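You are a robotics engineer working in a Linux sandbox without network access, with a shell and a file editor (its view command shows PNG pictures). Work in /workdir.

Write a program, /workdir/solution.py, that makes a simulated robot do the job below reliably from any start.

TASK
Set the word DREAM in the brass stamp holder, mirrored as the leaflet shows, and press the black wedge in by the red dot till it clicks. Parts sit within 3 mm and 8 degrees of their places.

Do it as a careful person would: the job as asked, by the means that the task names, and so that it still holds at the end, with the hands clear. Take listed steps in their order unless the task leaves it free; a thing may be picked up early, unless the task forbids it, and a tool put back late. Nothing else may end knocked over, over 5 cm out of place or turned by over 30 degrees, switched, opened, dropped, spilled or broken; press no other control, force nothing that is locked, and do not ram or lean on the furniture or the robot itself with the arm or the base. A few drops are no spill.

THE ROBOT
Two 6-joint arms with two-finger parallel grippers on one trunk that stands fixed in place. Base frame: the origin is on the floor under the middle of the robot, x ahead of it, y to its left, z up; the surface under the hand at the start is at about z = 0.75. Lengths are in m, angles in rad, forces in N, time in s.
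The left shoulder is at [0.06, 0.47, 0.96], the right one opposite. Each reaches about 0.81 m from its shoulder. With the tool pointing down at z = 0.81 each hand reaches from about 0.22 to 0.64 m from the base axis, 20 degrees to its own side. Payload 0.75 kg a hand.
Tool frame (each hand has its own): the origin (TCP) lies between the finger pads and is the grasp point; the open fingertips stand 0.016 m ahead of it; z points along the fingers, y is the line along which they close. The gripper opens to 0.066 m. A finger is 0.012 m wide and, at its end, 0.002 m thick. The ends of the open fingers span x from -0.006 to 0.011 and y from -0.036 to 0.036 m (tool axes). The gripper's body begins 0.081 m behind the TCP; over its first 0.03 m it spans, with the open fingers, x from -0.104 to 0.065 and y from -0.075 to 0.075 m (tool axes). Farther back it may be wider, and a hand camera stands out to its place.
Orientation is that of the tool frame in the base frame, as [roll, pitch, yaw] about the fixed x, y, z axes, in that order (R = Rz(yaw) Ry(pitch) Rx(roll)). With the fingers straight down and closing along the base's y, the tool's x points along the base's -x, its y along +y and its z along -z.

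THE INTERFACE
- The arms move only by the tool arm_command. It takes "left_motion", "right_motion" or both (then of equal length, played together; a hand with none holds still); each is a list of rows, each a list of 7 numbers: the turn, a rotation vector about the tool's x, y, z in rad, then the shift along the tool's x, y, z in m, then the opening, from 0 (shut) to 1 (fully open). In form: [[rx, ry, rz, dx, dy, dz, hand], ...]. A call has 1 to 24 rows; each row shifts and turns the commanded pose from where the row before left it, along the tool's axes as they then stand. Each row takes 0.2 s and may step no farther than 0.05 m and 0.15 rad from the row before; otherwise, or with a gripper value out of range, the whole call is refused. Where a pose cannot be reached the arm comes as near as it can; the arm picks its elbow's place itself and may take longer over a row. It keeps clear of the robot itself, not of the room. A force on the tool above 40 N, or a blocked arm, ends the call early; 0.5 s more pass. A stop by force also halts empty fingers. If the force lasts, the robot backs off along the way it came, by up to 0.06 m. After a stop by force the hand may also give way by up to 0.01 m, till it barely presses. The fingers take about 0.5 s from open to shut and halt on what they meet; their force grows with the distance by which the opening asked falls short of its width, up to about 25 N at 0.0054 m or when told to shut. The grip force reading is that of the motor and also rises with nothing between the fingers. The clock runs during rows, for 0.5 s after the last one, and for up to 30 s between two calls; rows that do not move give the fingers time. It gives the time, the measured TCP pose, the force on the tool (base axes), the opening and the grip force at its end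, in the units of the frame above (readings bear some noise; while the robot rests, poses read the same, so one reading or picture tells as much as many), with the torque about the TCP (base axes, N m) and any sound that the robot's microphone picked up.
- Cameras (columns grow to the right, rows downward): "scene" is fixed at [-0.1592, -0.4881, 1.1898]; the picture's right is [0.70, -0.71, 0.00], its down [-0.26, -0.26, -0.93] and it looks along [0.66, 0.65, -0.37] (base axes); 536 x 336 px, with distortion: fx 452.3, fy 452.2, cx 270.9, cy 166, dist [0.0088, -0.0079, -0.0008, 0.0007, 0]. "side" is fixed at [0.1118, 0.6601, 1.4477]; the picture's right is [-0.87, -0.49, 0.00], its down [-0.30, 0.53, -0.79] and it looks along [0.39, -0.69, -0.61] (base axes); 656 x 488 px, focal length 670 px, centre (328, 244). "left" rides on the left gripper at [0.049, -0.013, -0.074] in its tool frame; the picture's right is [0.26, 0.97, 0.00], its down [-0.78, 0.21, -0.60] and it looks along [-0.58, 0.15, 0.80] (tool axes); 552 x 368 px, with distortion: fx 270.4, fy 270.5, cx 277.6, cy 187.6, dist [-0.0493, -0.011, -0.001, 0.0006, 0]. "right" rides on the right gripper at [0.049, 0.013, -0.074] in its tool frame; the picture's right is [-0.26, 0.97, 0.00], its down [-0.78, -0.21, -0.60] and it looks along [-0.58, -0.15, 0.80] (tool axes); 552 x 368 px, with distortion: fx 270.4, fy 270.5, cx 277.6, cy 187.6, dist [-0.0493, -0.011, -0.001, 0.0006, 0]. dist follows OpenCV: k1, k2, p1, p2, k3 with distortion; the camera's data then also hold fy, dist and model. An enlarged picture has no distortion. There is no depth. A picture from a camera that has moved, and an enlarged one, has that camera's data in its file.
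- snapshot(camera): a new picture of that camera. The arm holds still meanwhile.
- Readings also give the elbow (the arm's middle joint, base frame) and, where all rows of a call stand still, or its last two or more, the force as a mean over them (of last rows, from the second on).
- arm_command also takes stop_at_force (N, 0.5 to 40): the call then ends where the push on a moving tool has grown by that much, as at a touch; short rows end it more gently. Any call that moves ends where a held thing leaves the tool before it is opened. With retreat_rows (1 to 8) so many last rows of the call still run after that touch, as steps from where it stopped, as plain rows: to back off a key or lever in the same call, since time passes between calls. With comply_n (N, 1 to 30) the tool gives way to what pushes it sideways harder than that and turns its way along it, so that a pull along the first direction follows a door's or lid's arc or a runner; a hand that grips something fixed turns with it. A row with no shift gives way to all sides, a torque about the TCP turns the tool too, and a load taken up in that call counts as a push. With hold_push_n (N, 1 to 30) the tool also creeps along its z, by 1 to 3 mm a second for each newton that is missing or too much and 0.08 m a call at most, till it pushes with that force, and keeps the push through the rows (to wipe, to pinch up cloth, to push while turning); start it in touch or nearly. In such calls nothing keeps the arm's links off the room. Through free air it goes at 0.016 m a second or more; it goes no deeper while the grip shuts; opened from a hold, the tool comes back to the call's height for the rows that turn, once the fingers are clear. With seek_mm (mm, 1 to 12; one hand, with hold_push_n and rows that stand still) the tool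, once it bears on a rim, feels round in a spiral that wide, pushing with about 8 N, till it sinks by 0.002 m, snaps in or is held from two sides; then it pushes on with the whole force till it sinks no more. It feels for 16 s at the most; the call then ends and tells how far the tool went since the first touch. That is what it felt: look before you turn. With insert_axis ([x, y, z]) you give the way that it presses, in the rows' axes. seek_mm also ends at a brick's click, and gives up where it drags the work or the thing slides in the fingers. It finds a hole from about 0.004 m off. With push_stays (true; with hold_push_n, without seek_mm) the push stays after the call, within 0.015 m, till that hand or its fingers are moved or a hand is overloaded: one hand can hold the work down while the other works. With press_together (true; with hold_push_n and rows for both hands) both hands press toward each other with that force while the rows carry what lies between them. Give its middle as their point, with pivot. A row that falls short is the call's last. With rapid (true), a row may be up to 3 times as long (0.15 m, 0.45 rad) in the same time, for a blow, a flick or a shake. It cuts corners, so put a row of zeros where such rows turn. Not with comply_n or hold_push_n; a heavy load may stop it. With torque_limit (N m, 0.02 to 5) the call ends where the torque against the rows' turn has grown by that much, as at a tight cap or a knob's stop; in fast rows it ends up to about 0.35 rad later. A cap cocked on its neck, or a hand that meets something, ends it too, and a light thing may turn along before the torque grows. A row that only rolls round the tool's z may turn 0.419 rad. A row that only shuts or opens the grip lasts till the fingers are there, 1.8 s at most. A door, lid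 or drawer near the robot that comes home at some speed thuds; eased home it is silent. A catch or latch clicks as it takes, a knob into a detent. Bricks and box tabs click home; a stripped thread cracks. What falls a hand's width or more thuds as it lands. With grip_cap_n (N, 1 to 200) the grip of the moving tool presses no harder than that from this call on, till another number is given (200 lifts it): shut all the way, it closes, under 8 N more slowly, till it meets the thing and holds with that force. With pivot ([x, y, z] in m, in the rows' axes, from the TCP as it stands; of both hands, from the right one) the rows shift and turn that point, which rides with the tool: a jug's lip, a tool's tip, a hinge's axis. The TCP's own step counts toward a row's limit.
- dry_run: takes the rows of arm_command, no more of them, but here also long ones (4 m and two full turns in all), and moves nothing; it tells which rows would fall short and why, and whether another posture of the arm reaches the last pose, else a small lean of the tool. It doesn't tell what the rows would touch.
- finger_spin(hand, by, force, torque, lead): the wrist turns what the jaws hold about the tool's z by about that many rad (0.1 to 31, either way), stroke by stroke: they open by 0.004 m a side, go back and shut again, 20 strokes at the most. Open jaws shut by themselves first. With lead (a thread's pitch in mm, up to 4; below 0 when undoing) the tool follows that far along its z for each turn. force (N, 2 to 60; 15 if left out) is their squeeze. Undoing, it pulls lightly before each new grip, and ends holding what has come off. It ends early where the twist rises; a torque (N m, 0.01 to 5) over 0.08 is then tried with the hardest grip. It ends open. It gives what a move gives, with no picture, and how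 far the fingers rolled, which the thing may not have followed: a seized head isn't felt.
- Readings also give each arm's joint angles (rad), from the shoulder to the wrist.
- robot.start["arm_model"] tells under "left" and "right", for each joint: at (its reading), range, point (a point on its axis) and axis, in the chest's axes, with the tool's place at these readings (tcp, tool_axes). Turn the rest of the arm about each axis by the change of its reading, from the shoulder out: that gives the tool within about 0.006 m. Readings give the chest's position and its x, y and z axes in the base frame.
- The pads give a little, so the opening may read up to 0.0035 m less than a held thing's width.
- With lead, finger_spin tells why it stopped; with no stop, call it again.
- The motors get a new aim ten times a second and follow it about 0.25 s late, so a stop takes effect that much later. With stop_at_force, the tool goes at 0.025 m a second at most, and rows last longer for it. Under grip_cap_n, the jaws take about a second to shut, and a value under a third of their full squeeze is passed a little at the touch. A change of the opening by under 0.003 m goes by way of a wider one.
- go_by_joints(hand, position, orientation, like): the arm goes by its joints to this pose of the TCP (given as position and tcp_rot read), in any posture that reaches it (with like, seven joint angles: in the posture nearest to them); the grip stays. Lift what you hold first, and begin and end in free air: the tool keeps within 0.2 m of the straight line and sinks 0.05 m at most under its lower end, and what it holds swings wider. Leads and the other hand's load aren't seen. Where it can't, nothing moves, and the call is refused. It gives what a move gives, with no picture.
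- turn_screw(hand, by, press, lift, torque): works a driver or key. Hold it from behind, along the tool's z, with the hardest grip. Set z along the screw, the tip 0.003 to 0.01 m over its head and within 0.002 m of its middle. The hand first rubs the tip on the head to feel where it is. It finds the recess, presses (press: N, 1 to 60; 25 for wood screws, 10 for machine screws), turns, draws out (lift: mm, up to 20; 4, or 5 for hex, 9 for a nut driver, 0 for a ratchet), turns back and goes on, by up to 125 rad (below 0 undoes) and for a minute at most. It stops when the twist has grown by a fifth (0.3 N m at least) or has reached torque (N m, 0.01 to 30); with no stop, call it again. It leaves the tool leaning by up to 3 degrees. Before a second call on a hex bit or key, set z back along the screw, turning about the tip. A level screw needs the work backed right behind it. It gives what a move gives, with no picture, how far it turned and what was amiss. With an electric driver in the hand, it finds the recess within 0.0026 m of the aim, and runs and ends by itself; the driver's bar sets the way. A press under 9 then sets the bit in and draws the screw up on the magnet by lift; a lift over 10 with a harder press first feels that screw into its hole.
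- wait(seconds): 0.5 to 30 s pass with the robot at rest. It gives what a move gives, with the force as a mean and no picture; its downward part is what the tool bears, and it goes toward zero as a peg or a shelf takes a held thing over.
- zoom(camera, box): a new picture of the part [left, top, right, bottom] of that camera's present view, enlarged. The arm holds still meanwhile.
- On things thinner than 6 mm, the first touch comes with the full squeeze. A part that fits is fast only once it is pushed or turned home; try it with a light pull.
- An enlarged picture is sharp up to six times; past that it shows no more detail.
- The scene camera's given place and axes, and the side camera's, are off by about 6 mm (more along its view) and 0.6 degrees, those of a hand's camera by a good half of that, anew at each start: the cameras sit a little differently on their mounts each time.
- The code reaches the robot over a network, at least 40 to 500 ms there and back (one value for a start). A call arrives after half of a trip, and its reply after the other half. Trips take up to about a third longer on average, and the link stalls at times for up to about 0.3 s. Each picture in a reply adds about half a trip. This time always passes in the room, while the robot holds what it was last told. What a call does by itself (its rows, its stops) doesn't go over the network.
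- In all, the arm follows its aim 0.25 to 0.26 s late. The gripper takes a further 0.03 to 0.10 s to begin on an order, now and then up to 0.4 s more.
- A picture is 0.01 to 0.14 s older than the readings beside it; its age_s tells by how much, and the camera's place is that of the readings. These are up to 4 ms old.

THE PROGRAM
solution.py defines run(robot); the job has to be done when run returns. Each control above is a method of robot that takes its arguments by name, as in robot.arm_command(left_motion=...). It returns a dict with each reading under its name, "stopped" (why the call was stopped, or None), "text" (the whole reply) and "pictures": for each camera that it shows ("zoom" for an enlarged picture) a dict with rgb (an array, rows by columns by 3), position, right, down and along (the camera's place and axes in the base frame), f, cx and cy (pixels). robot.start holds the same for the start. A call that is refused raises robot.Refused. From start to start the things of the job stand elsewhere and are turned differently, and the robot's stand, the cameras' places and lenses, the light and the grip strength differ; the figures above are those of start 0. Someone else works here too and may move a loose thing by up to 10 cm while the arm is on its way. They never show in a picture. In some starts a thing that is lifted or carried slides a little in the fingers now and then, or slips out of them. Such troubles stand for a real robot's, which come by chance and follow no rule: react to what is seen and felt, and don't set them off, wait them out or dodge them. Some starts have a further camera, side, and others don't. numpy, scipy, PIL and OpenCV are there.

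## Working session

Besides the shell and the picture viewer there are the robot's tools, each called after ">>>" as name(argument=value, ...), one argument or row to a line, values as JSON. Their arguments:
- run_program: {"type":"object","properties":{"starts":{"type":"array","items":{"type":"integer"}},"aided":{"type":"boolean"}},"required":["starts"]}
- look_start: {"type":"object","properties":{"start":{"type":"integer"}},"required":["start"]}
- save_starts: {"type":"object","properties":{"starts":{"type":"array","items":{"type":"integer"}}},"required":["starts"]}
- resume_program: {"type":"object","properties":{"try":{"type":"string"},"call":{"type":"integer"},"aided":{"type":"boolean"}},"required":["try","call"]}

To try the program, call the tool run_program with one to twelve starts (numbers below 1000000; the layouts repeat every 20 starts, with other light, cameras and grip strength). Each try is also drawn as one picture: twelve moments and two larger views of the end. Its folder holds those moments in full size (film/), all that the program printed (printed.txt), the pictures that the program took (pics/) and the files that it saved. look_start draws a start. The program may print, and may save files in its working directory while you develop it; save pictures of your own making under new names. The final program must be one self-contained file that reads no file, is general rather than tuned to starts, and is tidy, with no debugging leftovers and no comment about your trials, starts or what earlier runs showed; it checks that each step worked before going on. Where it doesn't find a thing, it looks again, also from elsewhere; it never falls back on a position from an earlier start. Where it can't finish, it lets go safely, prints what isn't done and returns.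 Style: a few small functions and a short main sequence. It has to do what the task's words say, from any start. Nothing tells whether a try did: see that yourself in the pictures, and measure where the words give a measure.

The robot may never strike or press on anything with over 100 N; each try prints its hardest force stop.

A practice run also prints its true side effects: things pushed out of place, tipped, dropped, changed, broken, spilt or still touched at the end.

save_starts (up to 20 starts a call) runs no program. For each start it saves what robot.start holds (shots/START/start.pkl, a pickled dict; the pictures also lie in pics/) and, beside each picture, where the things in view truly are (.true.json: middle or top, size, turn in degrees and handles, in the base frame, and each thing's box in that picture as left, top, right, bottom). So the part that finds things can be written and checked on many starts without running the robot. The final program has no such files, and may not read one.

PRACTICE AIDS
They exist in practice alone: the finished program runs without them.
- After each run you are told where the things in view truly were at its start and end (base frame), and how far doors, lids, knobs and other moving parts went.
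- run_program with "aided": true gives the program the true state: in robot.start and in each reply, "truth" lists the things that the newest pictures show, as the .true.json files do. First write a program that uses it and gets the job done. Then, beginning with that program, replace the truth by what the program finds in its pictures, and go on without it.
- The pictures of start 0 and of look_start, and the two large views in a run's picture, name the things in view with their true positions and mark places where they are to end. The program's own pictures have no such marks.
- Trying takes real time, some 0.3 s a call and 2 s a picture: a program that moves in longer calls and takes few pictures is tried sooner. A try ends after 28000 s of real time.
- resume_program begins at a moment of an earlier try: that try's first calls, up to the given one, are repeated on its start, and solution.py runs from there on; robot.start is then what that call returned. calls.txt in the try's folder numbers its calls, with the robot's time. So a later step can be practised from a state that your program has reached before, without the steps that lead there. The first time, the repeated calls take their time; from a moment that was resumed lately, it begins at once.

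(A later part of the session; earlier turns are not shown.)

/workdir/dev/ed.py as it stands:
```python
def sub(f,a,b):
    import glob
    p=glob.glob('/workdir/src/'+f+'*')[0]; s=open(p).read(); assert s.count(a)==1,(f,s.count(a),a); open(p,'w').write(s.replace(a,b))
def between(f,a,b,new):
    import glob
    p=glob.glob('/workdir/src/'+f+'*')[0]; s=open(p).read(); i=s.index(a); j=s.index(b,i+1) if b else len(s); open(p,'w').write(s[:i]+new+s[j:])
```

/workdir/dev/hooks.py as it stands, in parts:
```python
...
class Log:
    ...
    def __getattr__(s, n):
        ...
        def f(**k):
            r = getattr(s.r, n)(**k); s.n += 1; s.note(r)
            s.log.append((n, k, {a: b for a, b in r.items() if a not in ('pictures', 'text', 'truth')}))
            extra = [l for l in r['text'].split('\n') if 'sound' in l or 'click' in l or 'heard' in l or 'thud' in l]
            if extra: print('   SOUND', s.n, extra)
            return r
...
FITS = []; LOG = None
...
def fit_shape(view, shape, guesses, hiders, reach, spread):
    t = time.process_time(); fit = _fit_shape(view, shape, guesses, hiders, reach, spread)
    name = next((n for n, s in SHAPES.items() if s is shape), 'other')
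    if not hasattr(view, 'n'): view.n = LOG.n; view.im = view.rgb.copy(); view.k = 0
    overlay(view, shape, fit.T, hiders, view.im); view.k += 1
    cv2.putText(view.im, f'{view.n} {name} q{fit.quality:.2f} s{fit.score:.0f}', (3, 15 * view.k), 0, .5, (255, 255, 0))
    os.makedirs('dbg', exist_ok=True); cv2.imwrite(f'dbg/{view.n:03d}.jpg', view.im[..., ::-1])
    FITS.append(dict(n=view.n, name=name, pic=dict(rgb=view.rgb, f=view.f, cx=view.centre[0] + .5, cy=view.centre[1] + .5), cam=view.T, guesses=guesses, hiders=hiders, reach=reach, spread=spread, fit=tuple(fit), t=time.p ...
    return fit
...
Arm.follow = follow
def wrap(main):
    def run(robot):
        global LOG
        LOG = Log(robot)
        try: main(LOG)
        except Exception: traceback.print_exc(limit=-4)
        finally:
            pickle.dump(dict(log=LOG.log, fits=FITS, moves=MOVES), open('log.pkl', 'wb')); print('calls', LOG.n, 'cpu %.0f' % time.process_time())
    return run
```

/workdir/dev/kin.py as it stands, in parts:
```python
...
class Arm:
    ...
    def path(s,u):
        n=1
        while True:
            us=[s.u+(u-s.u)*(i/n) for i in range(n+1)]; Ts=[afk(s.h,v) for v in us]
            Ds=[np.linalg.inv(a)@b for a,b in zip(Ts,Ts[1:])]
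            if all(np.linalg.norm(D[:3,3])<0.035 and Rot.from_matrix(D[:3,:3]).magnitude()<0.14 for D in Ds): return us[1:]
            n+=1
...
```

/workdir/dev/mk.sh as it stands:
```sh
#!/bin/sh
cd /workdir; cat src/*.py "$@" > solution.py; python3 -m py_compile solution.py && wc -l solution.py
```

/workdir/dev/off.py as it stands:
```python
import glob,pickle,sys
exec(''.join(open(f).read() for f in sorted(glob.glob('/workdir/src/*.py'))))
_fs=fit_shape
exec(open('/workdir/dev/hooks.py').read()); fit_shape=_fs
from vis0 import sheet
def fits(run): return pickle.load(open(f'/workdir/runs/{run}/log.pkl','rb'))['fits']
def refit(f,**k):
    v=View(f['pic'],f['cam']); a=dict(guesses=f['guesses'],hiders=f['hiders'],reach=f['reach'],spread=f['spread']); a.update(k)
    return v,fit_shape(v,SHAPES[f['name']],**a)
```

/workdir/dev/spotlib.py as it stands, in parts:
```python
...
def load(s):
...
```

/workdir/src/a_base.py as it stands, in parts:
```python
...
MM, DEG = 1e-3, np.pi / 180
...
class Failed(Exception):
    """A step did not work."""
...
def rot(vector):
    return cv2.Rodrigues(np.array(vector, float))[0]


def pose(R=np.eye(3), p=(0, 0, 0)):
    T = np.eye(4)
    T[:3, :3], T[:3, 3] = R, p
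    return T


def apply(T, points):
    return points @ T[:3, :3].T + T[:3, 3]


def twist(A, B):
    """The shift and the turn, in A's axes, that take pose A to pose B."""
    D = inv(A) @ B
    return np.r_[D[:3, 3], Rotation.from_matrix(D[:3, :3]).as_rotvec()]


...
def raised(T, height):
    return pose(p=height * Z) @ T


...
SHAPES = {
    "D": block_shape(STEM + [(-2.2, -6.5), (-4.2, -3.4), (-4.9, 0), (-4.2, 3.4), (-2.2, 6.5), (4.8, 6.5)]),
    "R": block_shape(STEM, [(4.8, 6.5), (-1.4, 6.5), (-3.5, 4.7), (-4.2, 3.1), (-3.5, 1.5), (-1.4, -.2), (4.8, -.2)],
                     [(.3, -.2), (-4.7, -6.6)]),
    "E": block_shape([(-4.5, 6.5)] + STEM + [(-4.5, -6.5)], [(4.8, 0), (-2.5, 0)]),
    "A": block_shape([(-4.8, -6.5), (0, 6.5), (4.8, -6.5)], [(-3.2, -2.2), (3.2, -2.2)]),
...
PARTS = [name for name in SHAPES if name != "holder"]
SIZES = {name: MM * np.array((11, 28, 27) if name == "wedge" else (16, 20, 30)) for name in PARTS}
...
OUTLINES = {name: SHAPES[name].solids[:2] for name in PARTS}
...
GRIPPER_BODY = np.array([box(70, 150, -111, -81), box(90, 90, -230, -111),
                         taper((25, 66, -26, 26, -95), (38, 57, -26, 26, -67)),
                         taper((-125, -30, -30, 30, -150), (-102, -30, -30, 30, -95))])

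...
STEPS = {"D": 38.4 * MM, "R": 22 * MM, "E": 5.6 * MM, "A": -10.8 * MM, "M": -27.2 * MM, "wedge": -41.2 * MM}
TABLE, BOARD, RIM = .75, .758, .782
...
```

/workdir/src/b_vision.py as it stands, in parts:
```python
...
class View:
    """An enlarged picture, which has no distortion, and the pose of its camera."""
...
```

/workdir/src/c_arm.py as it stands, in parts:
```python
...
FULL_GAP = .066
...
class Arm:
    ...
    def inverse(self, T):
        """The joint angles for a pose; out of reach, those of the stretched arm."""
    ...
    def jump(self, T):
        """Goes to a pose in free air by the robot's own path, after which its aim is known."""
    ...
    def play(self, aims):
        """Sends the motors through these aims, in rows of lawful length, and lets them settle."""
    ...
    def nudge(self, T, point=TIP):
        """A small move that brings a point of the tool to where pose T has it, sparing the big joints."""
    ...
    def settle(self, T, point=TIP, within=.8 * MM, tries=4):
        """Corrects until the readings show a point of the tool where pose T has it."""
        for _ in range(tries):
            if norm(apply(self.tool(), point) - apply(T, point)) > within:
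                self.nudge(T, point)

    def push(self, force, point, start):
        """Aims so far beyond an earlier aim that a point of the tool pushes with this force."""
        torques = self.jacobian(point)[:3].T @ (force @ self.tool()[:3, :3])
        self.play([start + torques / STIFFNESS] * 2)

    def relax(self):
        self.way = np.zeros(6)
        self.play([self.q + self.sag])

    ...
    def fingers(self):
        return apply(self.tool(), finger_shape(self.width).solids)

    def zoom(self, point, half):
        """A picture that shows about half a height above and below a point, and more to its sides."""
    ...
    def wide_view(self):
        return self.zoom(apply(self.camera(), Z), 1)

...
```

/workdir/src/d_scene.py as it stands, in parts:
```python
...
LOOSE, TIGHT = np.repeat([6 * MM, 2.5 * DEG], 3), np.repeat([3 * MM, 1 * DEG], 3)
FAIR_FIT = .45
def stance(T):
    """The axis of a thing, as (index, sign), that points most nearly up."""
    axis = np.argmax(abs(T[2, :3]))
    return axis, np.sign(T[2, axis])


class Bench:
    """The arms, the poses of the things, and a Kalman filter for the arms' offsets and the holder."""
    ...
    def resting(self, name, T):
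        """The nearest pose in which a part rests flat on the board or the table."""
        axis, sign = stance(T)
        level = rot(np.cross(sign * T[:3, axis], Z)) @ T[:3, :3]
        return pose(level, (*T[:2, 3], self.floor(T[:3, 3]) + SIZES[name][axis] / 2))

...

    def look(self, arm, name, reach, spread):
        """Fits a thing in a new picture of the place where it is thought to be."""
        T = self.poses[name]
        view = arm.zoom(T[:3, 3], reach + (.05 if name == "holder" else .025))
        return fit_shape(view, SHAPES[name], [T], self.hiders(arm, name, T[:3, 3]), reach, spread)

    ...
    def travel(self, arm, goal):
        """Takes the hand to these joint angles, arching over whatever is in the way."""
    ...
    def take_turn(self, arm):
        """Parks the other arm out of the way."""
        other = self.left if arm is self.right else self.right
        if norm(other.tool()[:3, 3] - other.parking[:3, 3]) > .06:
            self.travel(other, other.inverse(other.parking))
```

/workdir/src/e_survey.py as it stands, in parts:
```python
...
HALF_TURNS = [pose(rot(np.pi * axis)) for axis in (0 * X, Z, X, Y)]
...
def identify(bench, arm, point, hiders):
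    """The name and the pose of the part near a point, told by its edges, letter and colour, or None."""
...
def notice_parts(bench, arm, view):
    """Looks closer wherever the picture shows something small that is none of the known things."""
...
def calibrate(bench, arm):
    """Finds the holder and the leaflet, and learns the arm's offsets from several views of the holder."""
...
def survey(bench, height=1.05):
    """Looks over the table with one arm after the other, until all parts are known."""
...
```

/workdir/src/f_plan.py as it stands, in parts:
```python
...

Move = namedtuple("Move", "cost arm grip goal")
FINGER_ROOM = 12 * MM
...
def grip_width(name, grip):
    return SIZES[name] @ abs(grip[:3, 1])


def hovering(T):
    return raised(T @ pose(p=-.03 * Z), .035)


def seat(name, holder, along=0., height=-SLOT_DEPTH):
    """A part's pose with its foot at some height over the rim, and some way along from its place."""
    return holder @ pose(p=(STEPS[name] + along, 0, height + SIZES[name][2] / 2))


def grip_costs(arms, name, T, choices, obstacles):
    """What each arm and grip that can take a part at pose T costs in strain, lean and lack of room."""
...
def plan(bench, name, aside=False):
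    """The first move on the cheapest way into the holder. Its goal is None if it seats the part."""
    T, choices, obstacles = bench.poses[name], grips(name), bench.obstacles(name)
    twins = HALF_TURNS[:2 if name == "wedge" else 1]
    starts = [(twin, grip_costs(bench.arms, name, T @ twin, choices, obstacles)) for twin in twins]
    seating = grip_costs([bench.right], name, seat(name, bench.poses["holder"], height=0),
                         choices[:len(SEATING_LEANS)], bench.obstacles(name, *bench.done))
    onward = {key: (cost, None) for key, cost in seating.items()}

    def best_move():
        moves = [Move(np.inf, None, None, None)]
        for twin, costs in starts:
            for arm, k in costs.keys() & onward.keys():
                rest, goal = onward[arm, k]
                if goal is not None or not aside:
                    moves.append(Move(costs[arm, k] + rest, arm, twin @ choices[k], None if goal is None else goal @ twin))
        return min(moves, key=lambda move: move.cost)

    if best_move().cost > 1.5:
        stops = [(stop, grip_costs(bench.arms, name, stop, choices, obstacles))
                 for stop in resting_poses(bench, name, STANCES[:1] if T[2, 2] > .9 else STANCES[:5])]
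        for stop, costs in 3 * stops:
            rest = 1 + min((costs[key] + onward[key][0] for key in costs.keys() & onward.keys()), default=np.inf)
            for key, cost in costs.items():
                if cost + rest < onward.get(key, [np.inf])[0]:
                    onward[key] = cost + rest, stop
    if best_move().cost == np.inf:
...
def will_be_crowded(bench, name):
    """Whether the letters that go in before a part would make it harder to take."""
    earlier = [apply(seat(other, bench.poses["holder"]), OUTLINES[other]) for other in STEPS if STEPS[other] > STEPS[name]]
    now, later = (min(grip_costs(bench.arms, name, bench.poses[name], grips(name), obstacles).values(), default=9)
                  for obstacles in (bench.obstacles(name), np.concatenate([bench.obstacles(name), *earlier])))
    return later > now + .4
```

```bash
cd /workdir && python3 - <<'E'
import sys; sys.path.insert(0,'/workdir/dev')
from ed import *
sub('a','(38, 57, -26, 26, -67)','(38, 59, -26, 26, -64)')
sub('a','(-102, -30, -30, 30, -95)','(-104, -30, -30, 30, -91)')
sub('f','"cost arm grip goal"','"cost arm start grip goal"')
between('f','    twins = HALF','    seating = ','''    starts = [(start, grip_costs(bench.arms, name, start, choices, obstacles))
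              for start in ([T, T @ HALF_TURNS[1]] if name == "wedge" else [T])]
''')
between('f','        moves = [Move(np.inf','    if best_move().cost > 1.5','''        moves = [Move(cost + onward[arm, k][0], arm, start, choices[k], onward[arm, k][1])
                 for start, costs in starts for (arm, k), cost in costs.items() if (arm, k) in onward]
        moves = [move for move in moves if move.goal is not None or not aside]
        return min(moves, key=lambda move: move.cost, default=Move(np.inf, *[None] * 4))

''')
E
cat > src/g_steps.py <<'E'


# ---------------------------------------------------------------- handling parts

def find_again(bench, arm, name):
    """Makes sure from close by that a part lies as it is thought to, and looks at what is round it."""
    expected = bench.poses.pop(name)
    found, T = identify(bench, arm, expected[:3, 3], bench.hiders(arm, name, expected[:3, 3]))
    if found != name:
        raise Failed(f"{name} is no longer where it was")
    if name == "wedge" or T[2, 2] < .9:
        T = min(T, T @ HALF_TURNS[1], key=lambda T: norm(twist(expected, T)[3:]))
    T = bench.learn(arm, name, T)
    for other in [other for other in PARTS if other in bench.poses and other not in (name, *bench.done)]:
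        if norm(bench.poses[other][:3, 3] - T[:3, 3]) < .07:
            fit = bench.look(arm, other, .012, LOOSE)
            if fit.quality > .6:
                bench.learn(arm, other, fit.T)
    notice_parts(bench, arm, arm.wide_view())
    if norm(twist(expected, T)[3:]) > 12 * DEG or norm(twist(expected, bench.poses[name])[:3]) > .025:
        raise Failed(f"{name} lies otherwise than it did")
    return T


def pick(bench, name, move):
    arm, grip, width = move.arm, move.grip, grip_width(name, move.grip)
    bench.take_turn(arm)
    bench.poses[name], arm.gap = move.start, width + 2 * FINGER_ROOM
    bench.travel(arm, arm.inverse(hovering(move.start @ grip)))
    T = find_again(bench, arm, name)
    arm.gap = width + FINGER_ROOM
    arm.move(raised(T @ grip, 18 * MM))
    for height, within in (15, 2), (0, 1.5):
        arm.settle(raised(T @ grip, height * MM), within=within * MM)
        fit = bench.look(arm, name, .008, TIGHT, T)
        if fit.quality < FAIR_FIT:
            del bench.poses[name]
            raise Failed(f"{name} is not between the fingers")
        T = fit.T
    arm.settle(T @ grip, within=1.5 * MM)
    held = inv(arm.tool()) @ T
    arm.grip(0)
    del bench.poses[name]
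    arm.load = name, held
    if abs(arm.width - width) > 4 * MM:
        arm.load = None
        raise Failed(f"the fingers missed {name}")
    arm.move(raised(arm.tool(), 18 * MM), hovering(arm.tool()))


def see_load(arm, view):
    """Finds how the part sits between the fingers now, since it may have slid or dropped."""
    name, held = arm.load
    if arm.width < grip_width(name, inv(held)) - 4 * MM:
        arm.load = None
        raise Failed(f"{name} slipped out of the fingers")
    axis = np.argmax(abs(held[1, :3]))
    held = pose(rot(np.cross(held[:3, axis], Y) * np.sign(held[1, axis])) @ held[:3, :3], held[:3, 3] * (1, 0, 1))
    across = np.arange(3) == axis
    spread = np.r_[np.where(across, .6, 3) * MM, np.where(across, 3, .6) * DEG]
    for turns in [0], range(-40, 41, 10):
        guesses = [arm.tool() @ pose(rot(turn * DEG * Y) @ held[:3, :3], held[:3, 3]) for turn in turns]
        fit = fit_shape(view, SHAPES[name], guesses, arm.fingers(), .002 + .001 * len(turns), spread)
        if fit.quality > .55:
            break
    arm.load = name, inv(arm.tool()) @ fit.T if fit.quality > FAIR_FIT else held
    return arm.tool() @ arm.load[1]


def load_view(arm):
    return arm.zoom((arm.tool() @ arm.load[1])[:3, 3], .04)


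def let_go(bench, arm):
    """Opens the fingers a little and lifts the hand clear."""
    arm.relax()
    arm.grip(min(arm.width + FINGER_ROOM, FULL_GAP))
    arm.load = None
    arm.move(raised(arm.tool(), 25 * MM), hovering(arm.tool()))


def set_down(bench, arm, goal):
    name = arm.load[0]
    bench.travel(arm, arm.inverse(hovering(goal @ inv(arm.load[1]))))
    see_load(arm, load_view(arm))
    tool = goal @ inv(arm.load[1])
    arm.move(raised(tool, 14 * MM))
    for depth in range(-5, 20, 4):
        arm.nudge(raised(tool, -depth * MM))
        if depth > 0 and arm.tool()[2, 3] - tool[2, 3] > (2.5 - depth) * MM:
            break
    T = bench.resting(name, arm.tool() @ arm.load[1])
    let_go(bench, arm)
    bench.poses[name] = T


# ---------------------------------------------------------------- seating parts

def see_slot(bench, arm, holder, reach):
    """Finds the held part and the holder in one picture, and gives the holder's pose."""
    view, name = load_view(arm), arm.load[0]
    hiders = [*bench.hiders(arm, "holder", holder[:3, 3]), *apply(see_load(arm, view), OUTLINES[name])]
    fit = fit_shape(view, SHAPES["holder"], [holder], hiders, reach, TIGHT)
    if fit.quality < FAIR_FIT:
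        raise Failed("the holder is not in sight")
    return fit.T


def insert(bench, arm):
    """Lowers the held part into the slot a little short of its place, and slides it up to there."""
    name = arm.load[0]
    short = -1 if name == "wedge" else -5
    tool = lambda along, height: seat(name, holder, along * MM, height * MM) @ inv(arm.load[1])
    foot = lambda: apply(arm.load[1], -SIZES[name][2] / 2 * Z)
    where = lambda: (apply(inv(holder) @ arm.tool(), foot()) - STEPS[name] * X) / MM
    holder = bench.poses["holder"]
    bench.travel(arm, arm.inverse(tool(-5, 45)))
    holder = bench.learn(arm, "holder", see_slot(bench, arm, holder, .012))
    arm.move(tool(-5, 26))
    for attempt in range(8):
        arm.settle(tool(-5, 26 if attempt == 0 else 5), foot(), 1.5 * MM)
        holder = see_slot(bench, arm, holder, .004)
        arm.settle(tool(short, 3), foot(), .7 * MM)
        note("above", name, where())
        arm.nudge(tool(short, -6), foot())
        note("in", name, where())
        if where()[2] < -3.5:
            break
    else:
        raise Failed(f"{name} does not go into the slot")
    for along, height in (short / 2, -10), (.5, -13), (.5, -14):
        arm.nudge(tool(along, height), foot())
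        note("down", name, where())
    holder = see_slot(bench, arm, holder, .004)
    note("seen", name, where())
    if name == "wedge":
        start = arm.aim
        for force in range(4, 41, 4):
            arm.push(-force * Z, foot(), start)
            note("push", force, where(), arm.reply["right_contact_force"], arm.clicked)
            if arm.clicked:
                break
        arm.play([start] * 2)
    let_go(bench, arm)
    bench.poses[name] = seat(name, bench.poses["holder"])
    bench.done.append(name)


def recover(bench):
    for arm in bench.arms:
        if arm.aim is None:
            arm.jump(raised(arm.tool(), .03))
        if arm.load:
            raise Failed("holding")
        if arm.tool()[2, 3] < RIM + .03:
            let_go(bench, arm)


def handle(bench, name, aside=False):
    """Takes a part into the holder, or only aside, by as many moves and new tries as it needs."""
    for _ in range(8):
        try:
            survey(bench)
            move = plan(bench, name, aside)
            note("move", name, move)
            pick(bench, name, move)
            if move.goal is None:
                return insert(bench, move.arm)
            set_down(bench, move.arm, move.goal)
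            if aside:
                return
        except Failed as trouble:
            print("Trying again:", trouble)
            recover(bench)
    raise Failed(f"{name} is not in its place")


def run(robot):
    bench = Bench(robot)
    for arm in bench.arms:
        arm.jump(arm.parking)
    for arm in bench.left, bench.right:
        calibrate(bench, arm)
    survey(bench)
    for name in STEPS:
        if name in bench.poses and will_be_crowded(bench, name):
            handle(bench, name, aside=True)
    for name in STEPS:
        handle(bench, name)
    bench.take_turn(bench.left)
E
python3 - <<'E'
import sys; sys.path.insert(0,'/workdir/dev')
from ed import *
sub('d','''    def look(self, arm, name, reach, spread):
        """Fits a thing in a new picture of the place where it is thought to be."""
        T = self.poses[name]
''','''    def look(self, arm, name, reach, spread, T=None):
        """Fits a thing in a new picture of the place where it is thought to be."""
        T = self.poses[name] if T is None else T
''')
p='/workdir/dev/hooks.py'; s=open(p).read()
s=s.replace("def wrap(main):",'''_print=print; TRACE=[]
def note(*a):
    def f(x):
        if isinstance(x,Move):
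            t=x.start@x.grip; return f'{x.arm.side} c{x.cost:.1f} at {x.start[:2,3].round(3)} h{np.arctan2(t[1,0],t[0,0])/DEG:.0f} l{np.arcsin(t[2,0])/DEG:.0f} -> '+('seat' if x.goal is None else str(x.goal[:2,3].round(2)))
        return str(np.round(x,1)) if isinstance(x,(np.ndarray,float)) else str(x)
    TRACE.append(f'{LOG.n} '+' '.join(map(f,a)))
def print(*a): note('PRINT',*a); _print(LOG.n,*a)
_learn=Bench.learn
def learn(s,arm,name,T):
    r=_learn(s,arm,name,T); note('learn',arm.side[0],name,r[:3,3]/MM,'%d%+d'%stance(r),round(np.arctan2(r[1,0],r[0,0])/DEG)); return r
Bench.learn=learn
def wrap(main):''')
s=s.replace("pickle.dump(dict(log=LOG.log","open('trace.txt','w').write('\\n'.join(TRACE)+'\\n'); pickle.dump(dict(log=LOG.log")
s=s.replace("if extra: print('   SOUND', s.n, extra)","if extra: print('SOUND', extra)")
s=s.replace("pic=dict(rgb=view.rgb,","pic=dict(png=view.png,").replace("view.k = 0","view.k = 0; view.png = cv2.imencode('.png', view.rgb)[1]")
s=s.replace("    FITS.append(","    note('fit',name,'q%.2f s%.0f'%(fit.quality,fit.score)) if name!='other' and len(guesses)<30 else 0\n    FITS.append(")
open(p,'w').write(s)
p='/workdir/dev/off.py'; s=open(p).read()
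s=s.replace("v=View(f['pic'],f['cam']);","v=View(dict(f['pic'],rgb=cv2.imdecode(f['pic']['png'],1)),f['cam']);").replace("fit_shape=_fs","fit_shape=_fs; print=_print; Bench.learn=_learn")
open(p,'w').write(s)
E
echo 'run=wrap(run)' > dev/main.py; dev/mk.sh dev/hooks.py dev/main.py
```

```text
1107 solution.py
```

>>> run_program(
  starts=[13,10],
)

```text
start 13: the program ran to its end; ended at 528 s after 312 calls; force stops 1, the hardest at 44 N; side effects: stamp wedge is still touched; picture: runs/013_start13/film.png
truly, at the start (base frame, m): pink letter block middle [0.601, -0.144, 0.773], turned -139.0 degrees; yellow letter block middle [0.542, -0.207, 0.773], turned -64.0 degrees; green letter block middle [0.427, -0.194, 0.773], turned 128.0 degrees; blue letter block middle [0.364, -0.178, 0.765], turned -152.0 degrees; purple letter block middle [0.349, 0.11, 0.765], turned 175.0 degrees; locking wedge middle [0.418, -0.02, 0.771], turned 61.0 degrees; red letter block middle [0.545, -0.245, 0.773], turned -90.0 degrees; orange letter block middle [0.46, 0.065, 0.773], turned -90.0 degrees; brass stamp holder middle [0.505, -0.06, 0.77], turned -90.0 degrees; lettering board middle [0.505, -0.06, 0.757], turned -90.0 degrees; teal letter block middle [0.545, 0.125, 0.773], turned 90.0 degrees
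truly, at the end (base frame, m): pink letter block middle [0.505, -0.1, 0.785], turned -90.0 degrees; yellow letter block middle [0.504, -0.084, 0.785], turned -89.0 degrees; green letter block middle [0.504, -0.068, 0.785], turned -89.0 degrees; blue letter block middle [0.504, -0.052, 0.785], turned -89.0 degrees; purple letter block middle [0.505, -0.036, 0.786], turned -89.0 degrees; locking wedge middle [0.502, -0.023, 0.805], turned 91.0 degrees; brass stamp holder middle [0.505, -0.061, 0.77], turned -90.0 degrees; lettering board middle [0.505, -0.06, 0.757], turned -90.0 degrees; orange letter block middle [0.46, 0.065, 0.773], turned -90.0 degrees; teal letter block middle [0.545, 0.125, 0.773], turned 90.0 degrees; red letter block middle [0.545, -0.245, 0.773], turned -90.0 degrees; stamp leaflet middle [0.774, -0.013, 0.883], turned -79.0 degrees; slotted stand middle [0.505, 0.68, 0.76], turned -90.0 degrees
163 Trying again: A is not between the fingers
300 SOUND ['heard: snap']
311 SOUND ['heard: pop']
311 Trying again: the right arm was stopped: stopped in row 2 (right hand): the force on the tool passed its limit at 44 N (the readings are from after the stop); the commanded pose is now the measured one
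Traceback (most recent call last):
  File "solution.py", line 1017, in handle
    return insert(bench, move.arm)
  File "solution.py", line 988, in insert
    arm.push(-force * Z, foot(), start)
    ~~~~~~~~^^^^^^^^^^^^^^^^^^^^^^^^^^^
  File "solution.py", line 459, in push
    self.play([start + torques / STIFFNESS] * 2)
    ~~~~~~~~~^^^^^^^^^^^^^^^^^^^^^^^^^^^^^^^^^^^
  File "solution.py", line 412, in play
    raise Failed(f"the {self.side} arm was stopped: {self.reply['stopped']}")
<run_path>.Failed: the right arm was stopped: stopped in row 2 (right hand): the force on the tool passed its limit at 44 N (the readings are from after the stop); the commanded pose is now the measured one

During handling of the above exception, another exception occurred:

Traceback (most recent call last):
  File "solution.py", line 1102, in run
    try: main(LOG)
         ~~~~^^^^^
  File "solution.py", line 1038, in run
    handle(bench, name)
    ~~~~~~^^^^^^^^^^^^^
  File "solution.py", line 1023, in handle
    recover(bench)
    ~~~~~~~^^^^^^^
  File "solution.py", line 1003, in recover
    raise Failed("holding")
<run_path>.Failed: holding
312 calls 312 cpu 70

start 10: the program ran to its end; ended at 662 s after 331 calls; force stops 0; side effects: none; picture: runs/013_start10/film.png
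truly, at the start (base frame, m): pink letter block middle [0.327, -0.047, 0.765], turned -24.0 degrees; yellow letter block middle [0.408, -0.13, 0.773], turned -151.0 degrees; green letter block middle [0.484, -0.146, 0.773], turned 5.0 degrees; blue letter block middle [0.456, 0.036, 0.773], turned -164.0 degrees; purple letter block middle [0.532, 0.14, 0.773], turned -9.0 degrees; locking wedge middle [0.468, -0.097, 0.771], turned -159.0 degrees; orange letter block middle [0.46, 0.115, 0.773], turned -90.0 degrees; brass stamp holder middle [0.505, -0.01, 0.77], turned -90.0 degrees; red letter block middle [0.545, -0.195, 0.773], turned -90.0 degrees; lettering board middle [0.505, -0.01, 0.757], turned -90.0 degrees; teal letter block middle [0.545, 0.175, 0.773], turned 90.0 degrees
truly, at the end (base frame, m): pink letter block middle [0.504, -0.048, 0.785], turned -90.0 degrees; yellow letter block middle [0.504, -0.032, 0.785], turned -90.0 degrees; green letter block middle [0.505, -0.016, 0.785], turned -90.0 degrees; blue letter block middle [0.505, 0.0, 0.785], turned -90.0 degrees; purple letter block middle [0.505, 0.016, 0.785], turned -90.0 degrees; locking wedge middle [0.519, 0.031, 0.796], turned -92.0 degrees; orange letter block middle [0.46, 0.115, 0.773], turned -90.0 degrees; red letter block middle [0.545, -0.195, 0.773], turned -90.0 degrees; teal letter block middle [0.545, 0.175, 0.773], turned 90.0 degrees
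331 calls 331 cpu 69
```

```bash
cd /workdir && grep -v "fit\|learn" runs/013_start13/trace.txt | cut -c1-130 | head -70; echo; grep -v "fit\|learn" runs/013_start10/trace.txt | tail -22 | cut -c1-130; grep -A8 "move A" runs/013_start13/trace.txt | head -12; python3 -c "
import pickle;l=pickle.load(open('runs/013_start13/log.pkl','rb'))['log'];print([k for k in l[299][2]], l[299][2].get('heard'))"
```

```text
50 move D right c0.4 at [ 0.599 -0.141] h41 l35 -> seat
73 above D [-5.9 -2.7  1. ]
74 in D [-5.   0.2 -6.6]
75 down D [-1.3  0.5 -9.5]
76 down D [ -0.2  -0.6 -13. ]
77 down D [ -0.2  -0.5 -13.1]
78 seen D [ -1.3  -0.9 -13.7]
81 move R right c0.1 at [ 0.54  -0.204] h117 l15 -> seat
115 above R [-6.3  1.4  5. ]
116 in R [-4.7 -0.1 -7.7]
117 down R [ -2.5  -0.4 -12. ]
118 down R [ -0.6   0.  -13.2]
119 down R [ -0.4   0.  -13.1]
120 seen R [  0.5  -0.1 -13.1]
123 move E right c0.1 at [ 0.425 -0.191] h-52 l15 -> seat
148 above E [-4.4  0.9  4.5]
149 in E [-5.9  0.2 -6.7]
150 down E [-1.8 -0.  -9.7]
151 down E [ -2.2   0.1 -11.7]
152 down E [ -2.1   0.3 -12.1]
153 seen E [ -1.8   0.1 -12.3]
156 move A right c0.2 at [ 0.363 -0.176] h28 l15 -> seat
163 PRINT Trying again: A is not between the fingers
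178 move A right c0.3 at [ 0.313 -0.227] h30 l15 -> seat
202 above A [-5.4 -0.7  2.9]
203 in A [-6.5  0.8 -5.6]
204 down A [-1.4  0.4 -9.4]
205 down A [ -0.6  -0.1 -12.4]
206 down A [ -1.5   0.6 -12.3]
207 seen A [ -1.3   0.6 -12.4]
210 move M left c1.1 at [0.347 0.113] h-95 l0 -> [0.32 0.02]
234 move M right c0.1 at [0.314 0.021] h100 l25 -> seat
256 above M [-5.4  0.2  2.8]
257 in M [-4.3 -0.4 -7.2]
258 down M [-4.2  0.7 -7.9]
259 down M [  0.6  -0.3 -11.9]
260 down M [ -0.4   0.6 -12.3]
261 seen M [  0.1   0.5 -11.6]
264 move wedge right c0.4 at [ 0.415 -0.017] h62 l30 -> seat
287 above wedge [-1.7  0.8  3.1]
288 in wedge [-2.   1.2 -2.6]
297 above wedge [-1.5 -1.   2.1]
298 in wedge [-1.2 -0.2 -8.5]
299 down wedge [ -0.8   0.5 -10.2]
300 PRINT SOUND ['heard: snap']
300 down wedge [  1.   -0.6 -14. ]
301 down wedge [  0.5  -0.6 -14.8]
302 seen wedge [  0.6  -1.3 -14.5]
303 push 4 [  0.7  -1.1 -14.6] [1.1, 1.9, 8.9] False
304 push 8 [  1.   -0.6 -14.7] [1.5, 4.5, 11.8] False
305 push 12 [  1.7  -0.5 -14.8] [-1.8, 3.5, 15.6] False
306 push 16 [  2.   -0.5 -14.8] [-1.7, 5.4, 16.7] False
307 push 20 [  2.3  -0.7 -14.7] [1.4, 7.2, 22.5] False
308 push 24 [  2.5  -0.6 -14.7] [5.9, 12.5, 25.6] False
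309 push 28 [  2.8  -0.6 -14.7] [3.7, 11.1, 30.1] False
310 push 32 [  2.8  -0.5 -14.3] [4.9, 13.0, 33.8] False
311 PRINT SOUND ['heard: pop']
311 PRINT Trying again: the right arm was stopped: stopped in row 2 (right hand): the force on the tool passed its limit at 44 N (

265 down M [ -0.9   0.3 -10.9]
266 down M [ -1.3   0.4 -10.9]
267 seen M [ -1.9   0.2 -11.8]
270 move wedge right c0.5 at [ 0.471 -0.095] h22 l30 -> seat
300 above wedge [-0.7  0.5  1.9]
301 in wedge [-1.8 -0.1 -3.3]
310 above wedge [-0.2 -4.2 -2.5]
311 in wedge [-0.8  0.9 -4.7]
312 down wedge [-1.5  1.5 -4.9]
313 down wedge [-1.8  1.9 -5.3]
314 down wedge [-2.4  2.4 -5.4]
315 seen wedge [-2.5  2.5 -8.3]
316 push 4 [-1.4  2.7 -8.6] [2.7, 3.1, 13.5] False
317 push 8 [ 0.1  2.8 -8.5] [3.6, 5.3, 17.3] False
318 push 12 [ 1.1  2.7 -8.7] [0.9, 3.4, 20.2] False
319 push 16 [ 2.6  1.7 -9.3] [4.8, 8.9, 26.9] False
320 push 20 [ 2.6  1.5 -9.4] [3.5, 7.4, 27.4] False
321 push 24 [  8.9   0.9 -17.8] [5.5, 11.9, 26.5] False
322 push 28 [  9.6   0.3 -19. ] [0.4, 7.4, 22.4] False
323 push 32 [ 10.6  -2.2 -22.2] [9.0, 15.5, 30.0] False
324 push 36 [ 10.8  -2.  -22.1] [2.8, 11.0, 33.0] False
325 push 40 [ 10.8  -2.  -22. ] [3.3, 10.9, 31.8] False
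156 move A right c0.2 at [ 0.363 -0.176] h28 l15 -> seat
159 learn r A [ 363.8 -178.9  764.3] 2+1 -153
163 fit A q0.02 s-107
163 PRINT Trying again: A is not between the fingers
178 learn r A [ 312.8 -226.9  763.3] 2+1 -150
178 move A right c0.3 at [ 0.313 -0.227] h30 l15 -> seat
181 learn r A [ 317.6 -227.5  764.9] 2+1 -151
185 fit A q0.80 s157
187 fit A q0.78 s137
192 fit A q0.84 s142
192 fit holder q0.70 s128
192 learn r holder [503.4 -59.6 782.3] 2+1 -90
['stopped', 'time_s', 'left_position', 'left_tcp_rot', 'left_contact_force', 'left_moment', 'left_finger_gap', 'left_grasp_force', 'left_joint angles', 'left_elbow', 'right_position', 'right_tcp_rot', 'right_contact_force', 'right_moment', 'right_finger_gap', 'right_grasp_force', 'right_joint angles', 'right_elbow', "right joints allow a turn about the tool's z of", 'chest position', 'chest axes', 'heard'] snap
```

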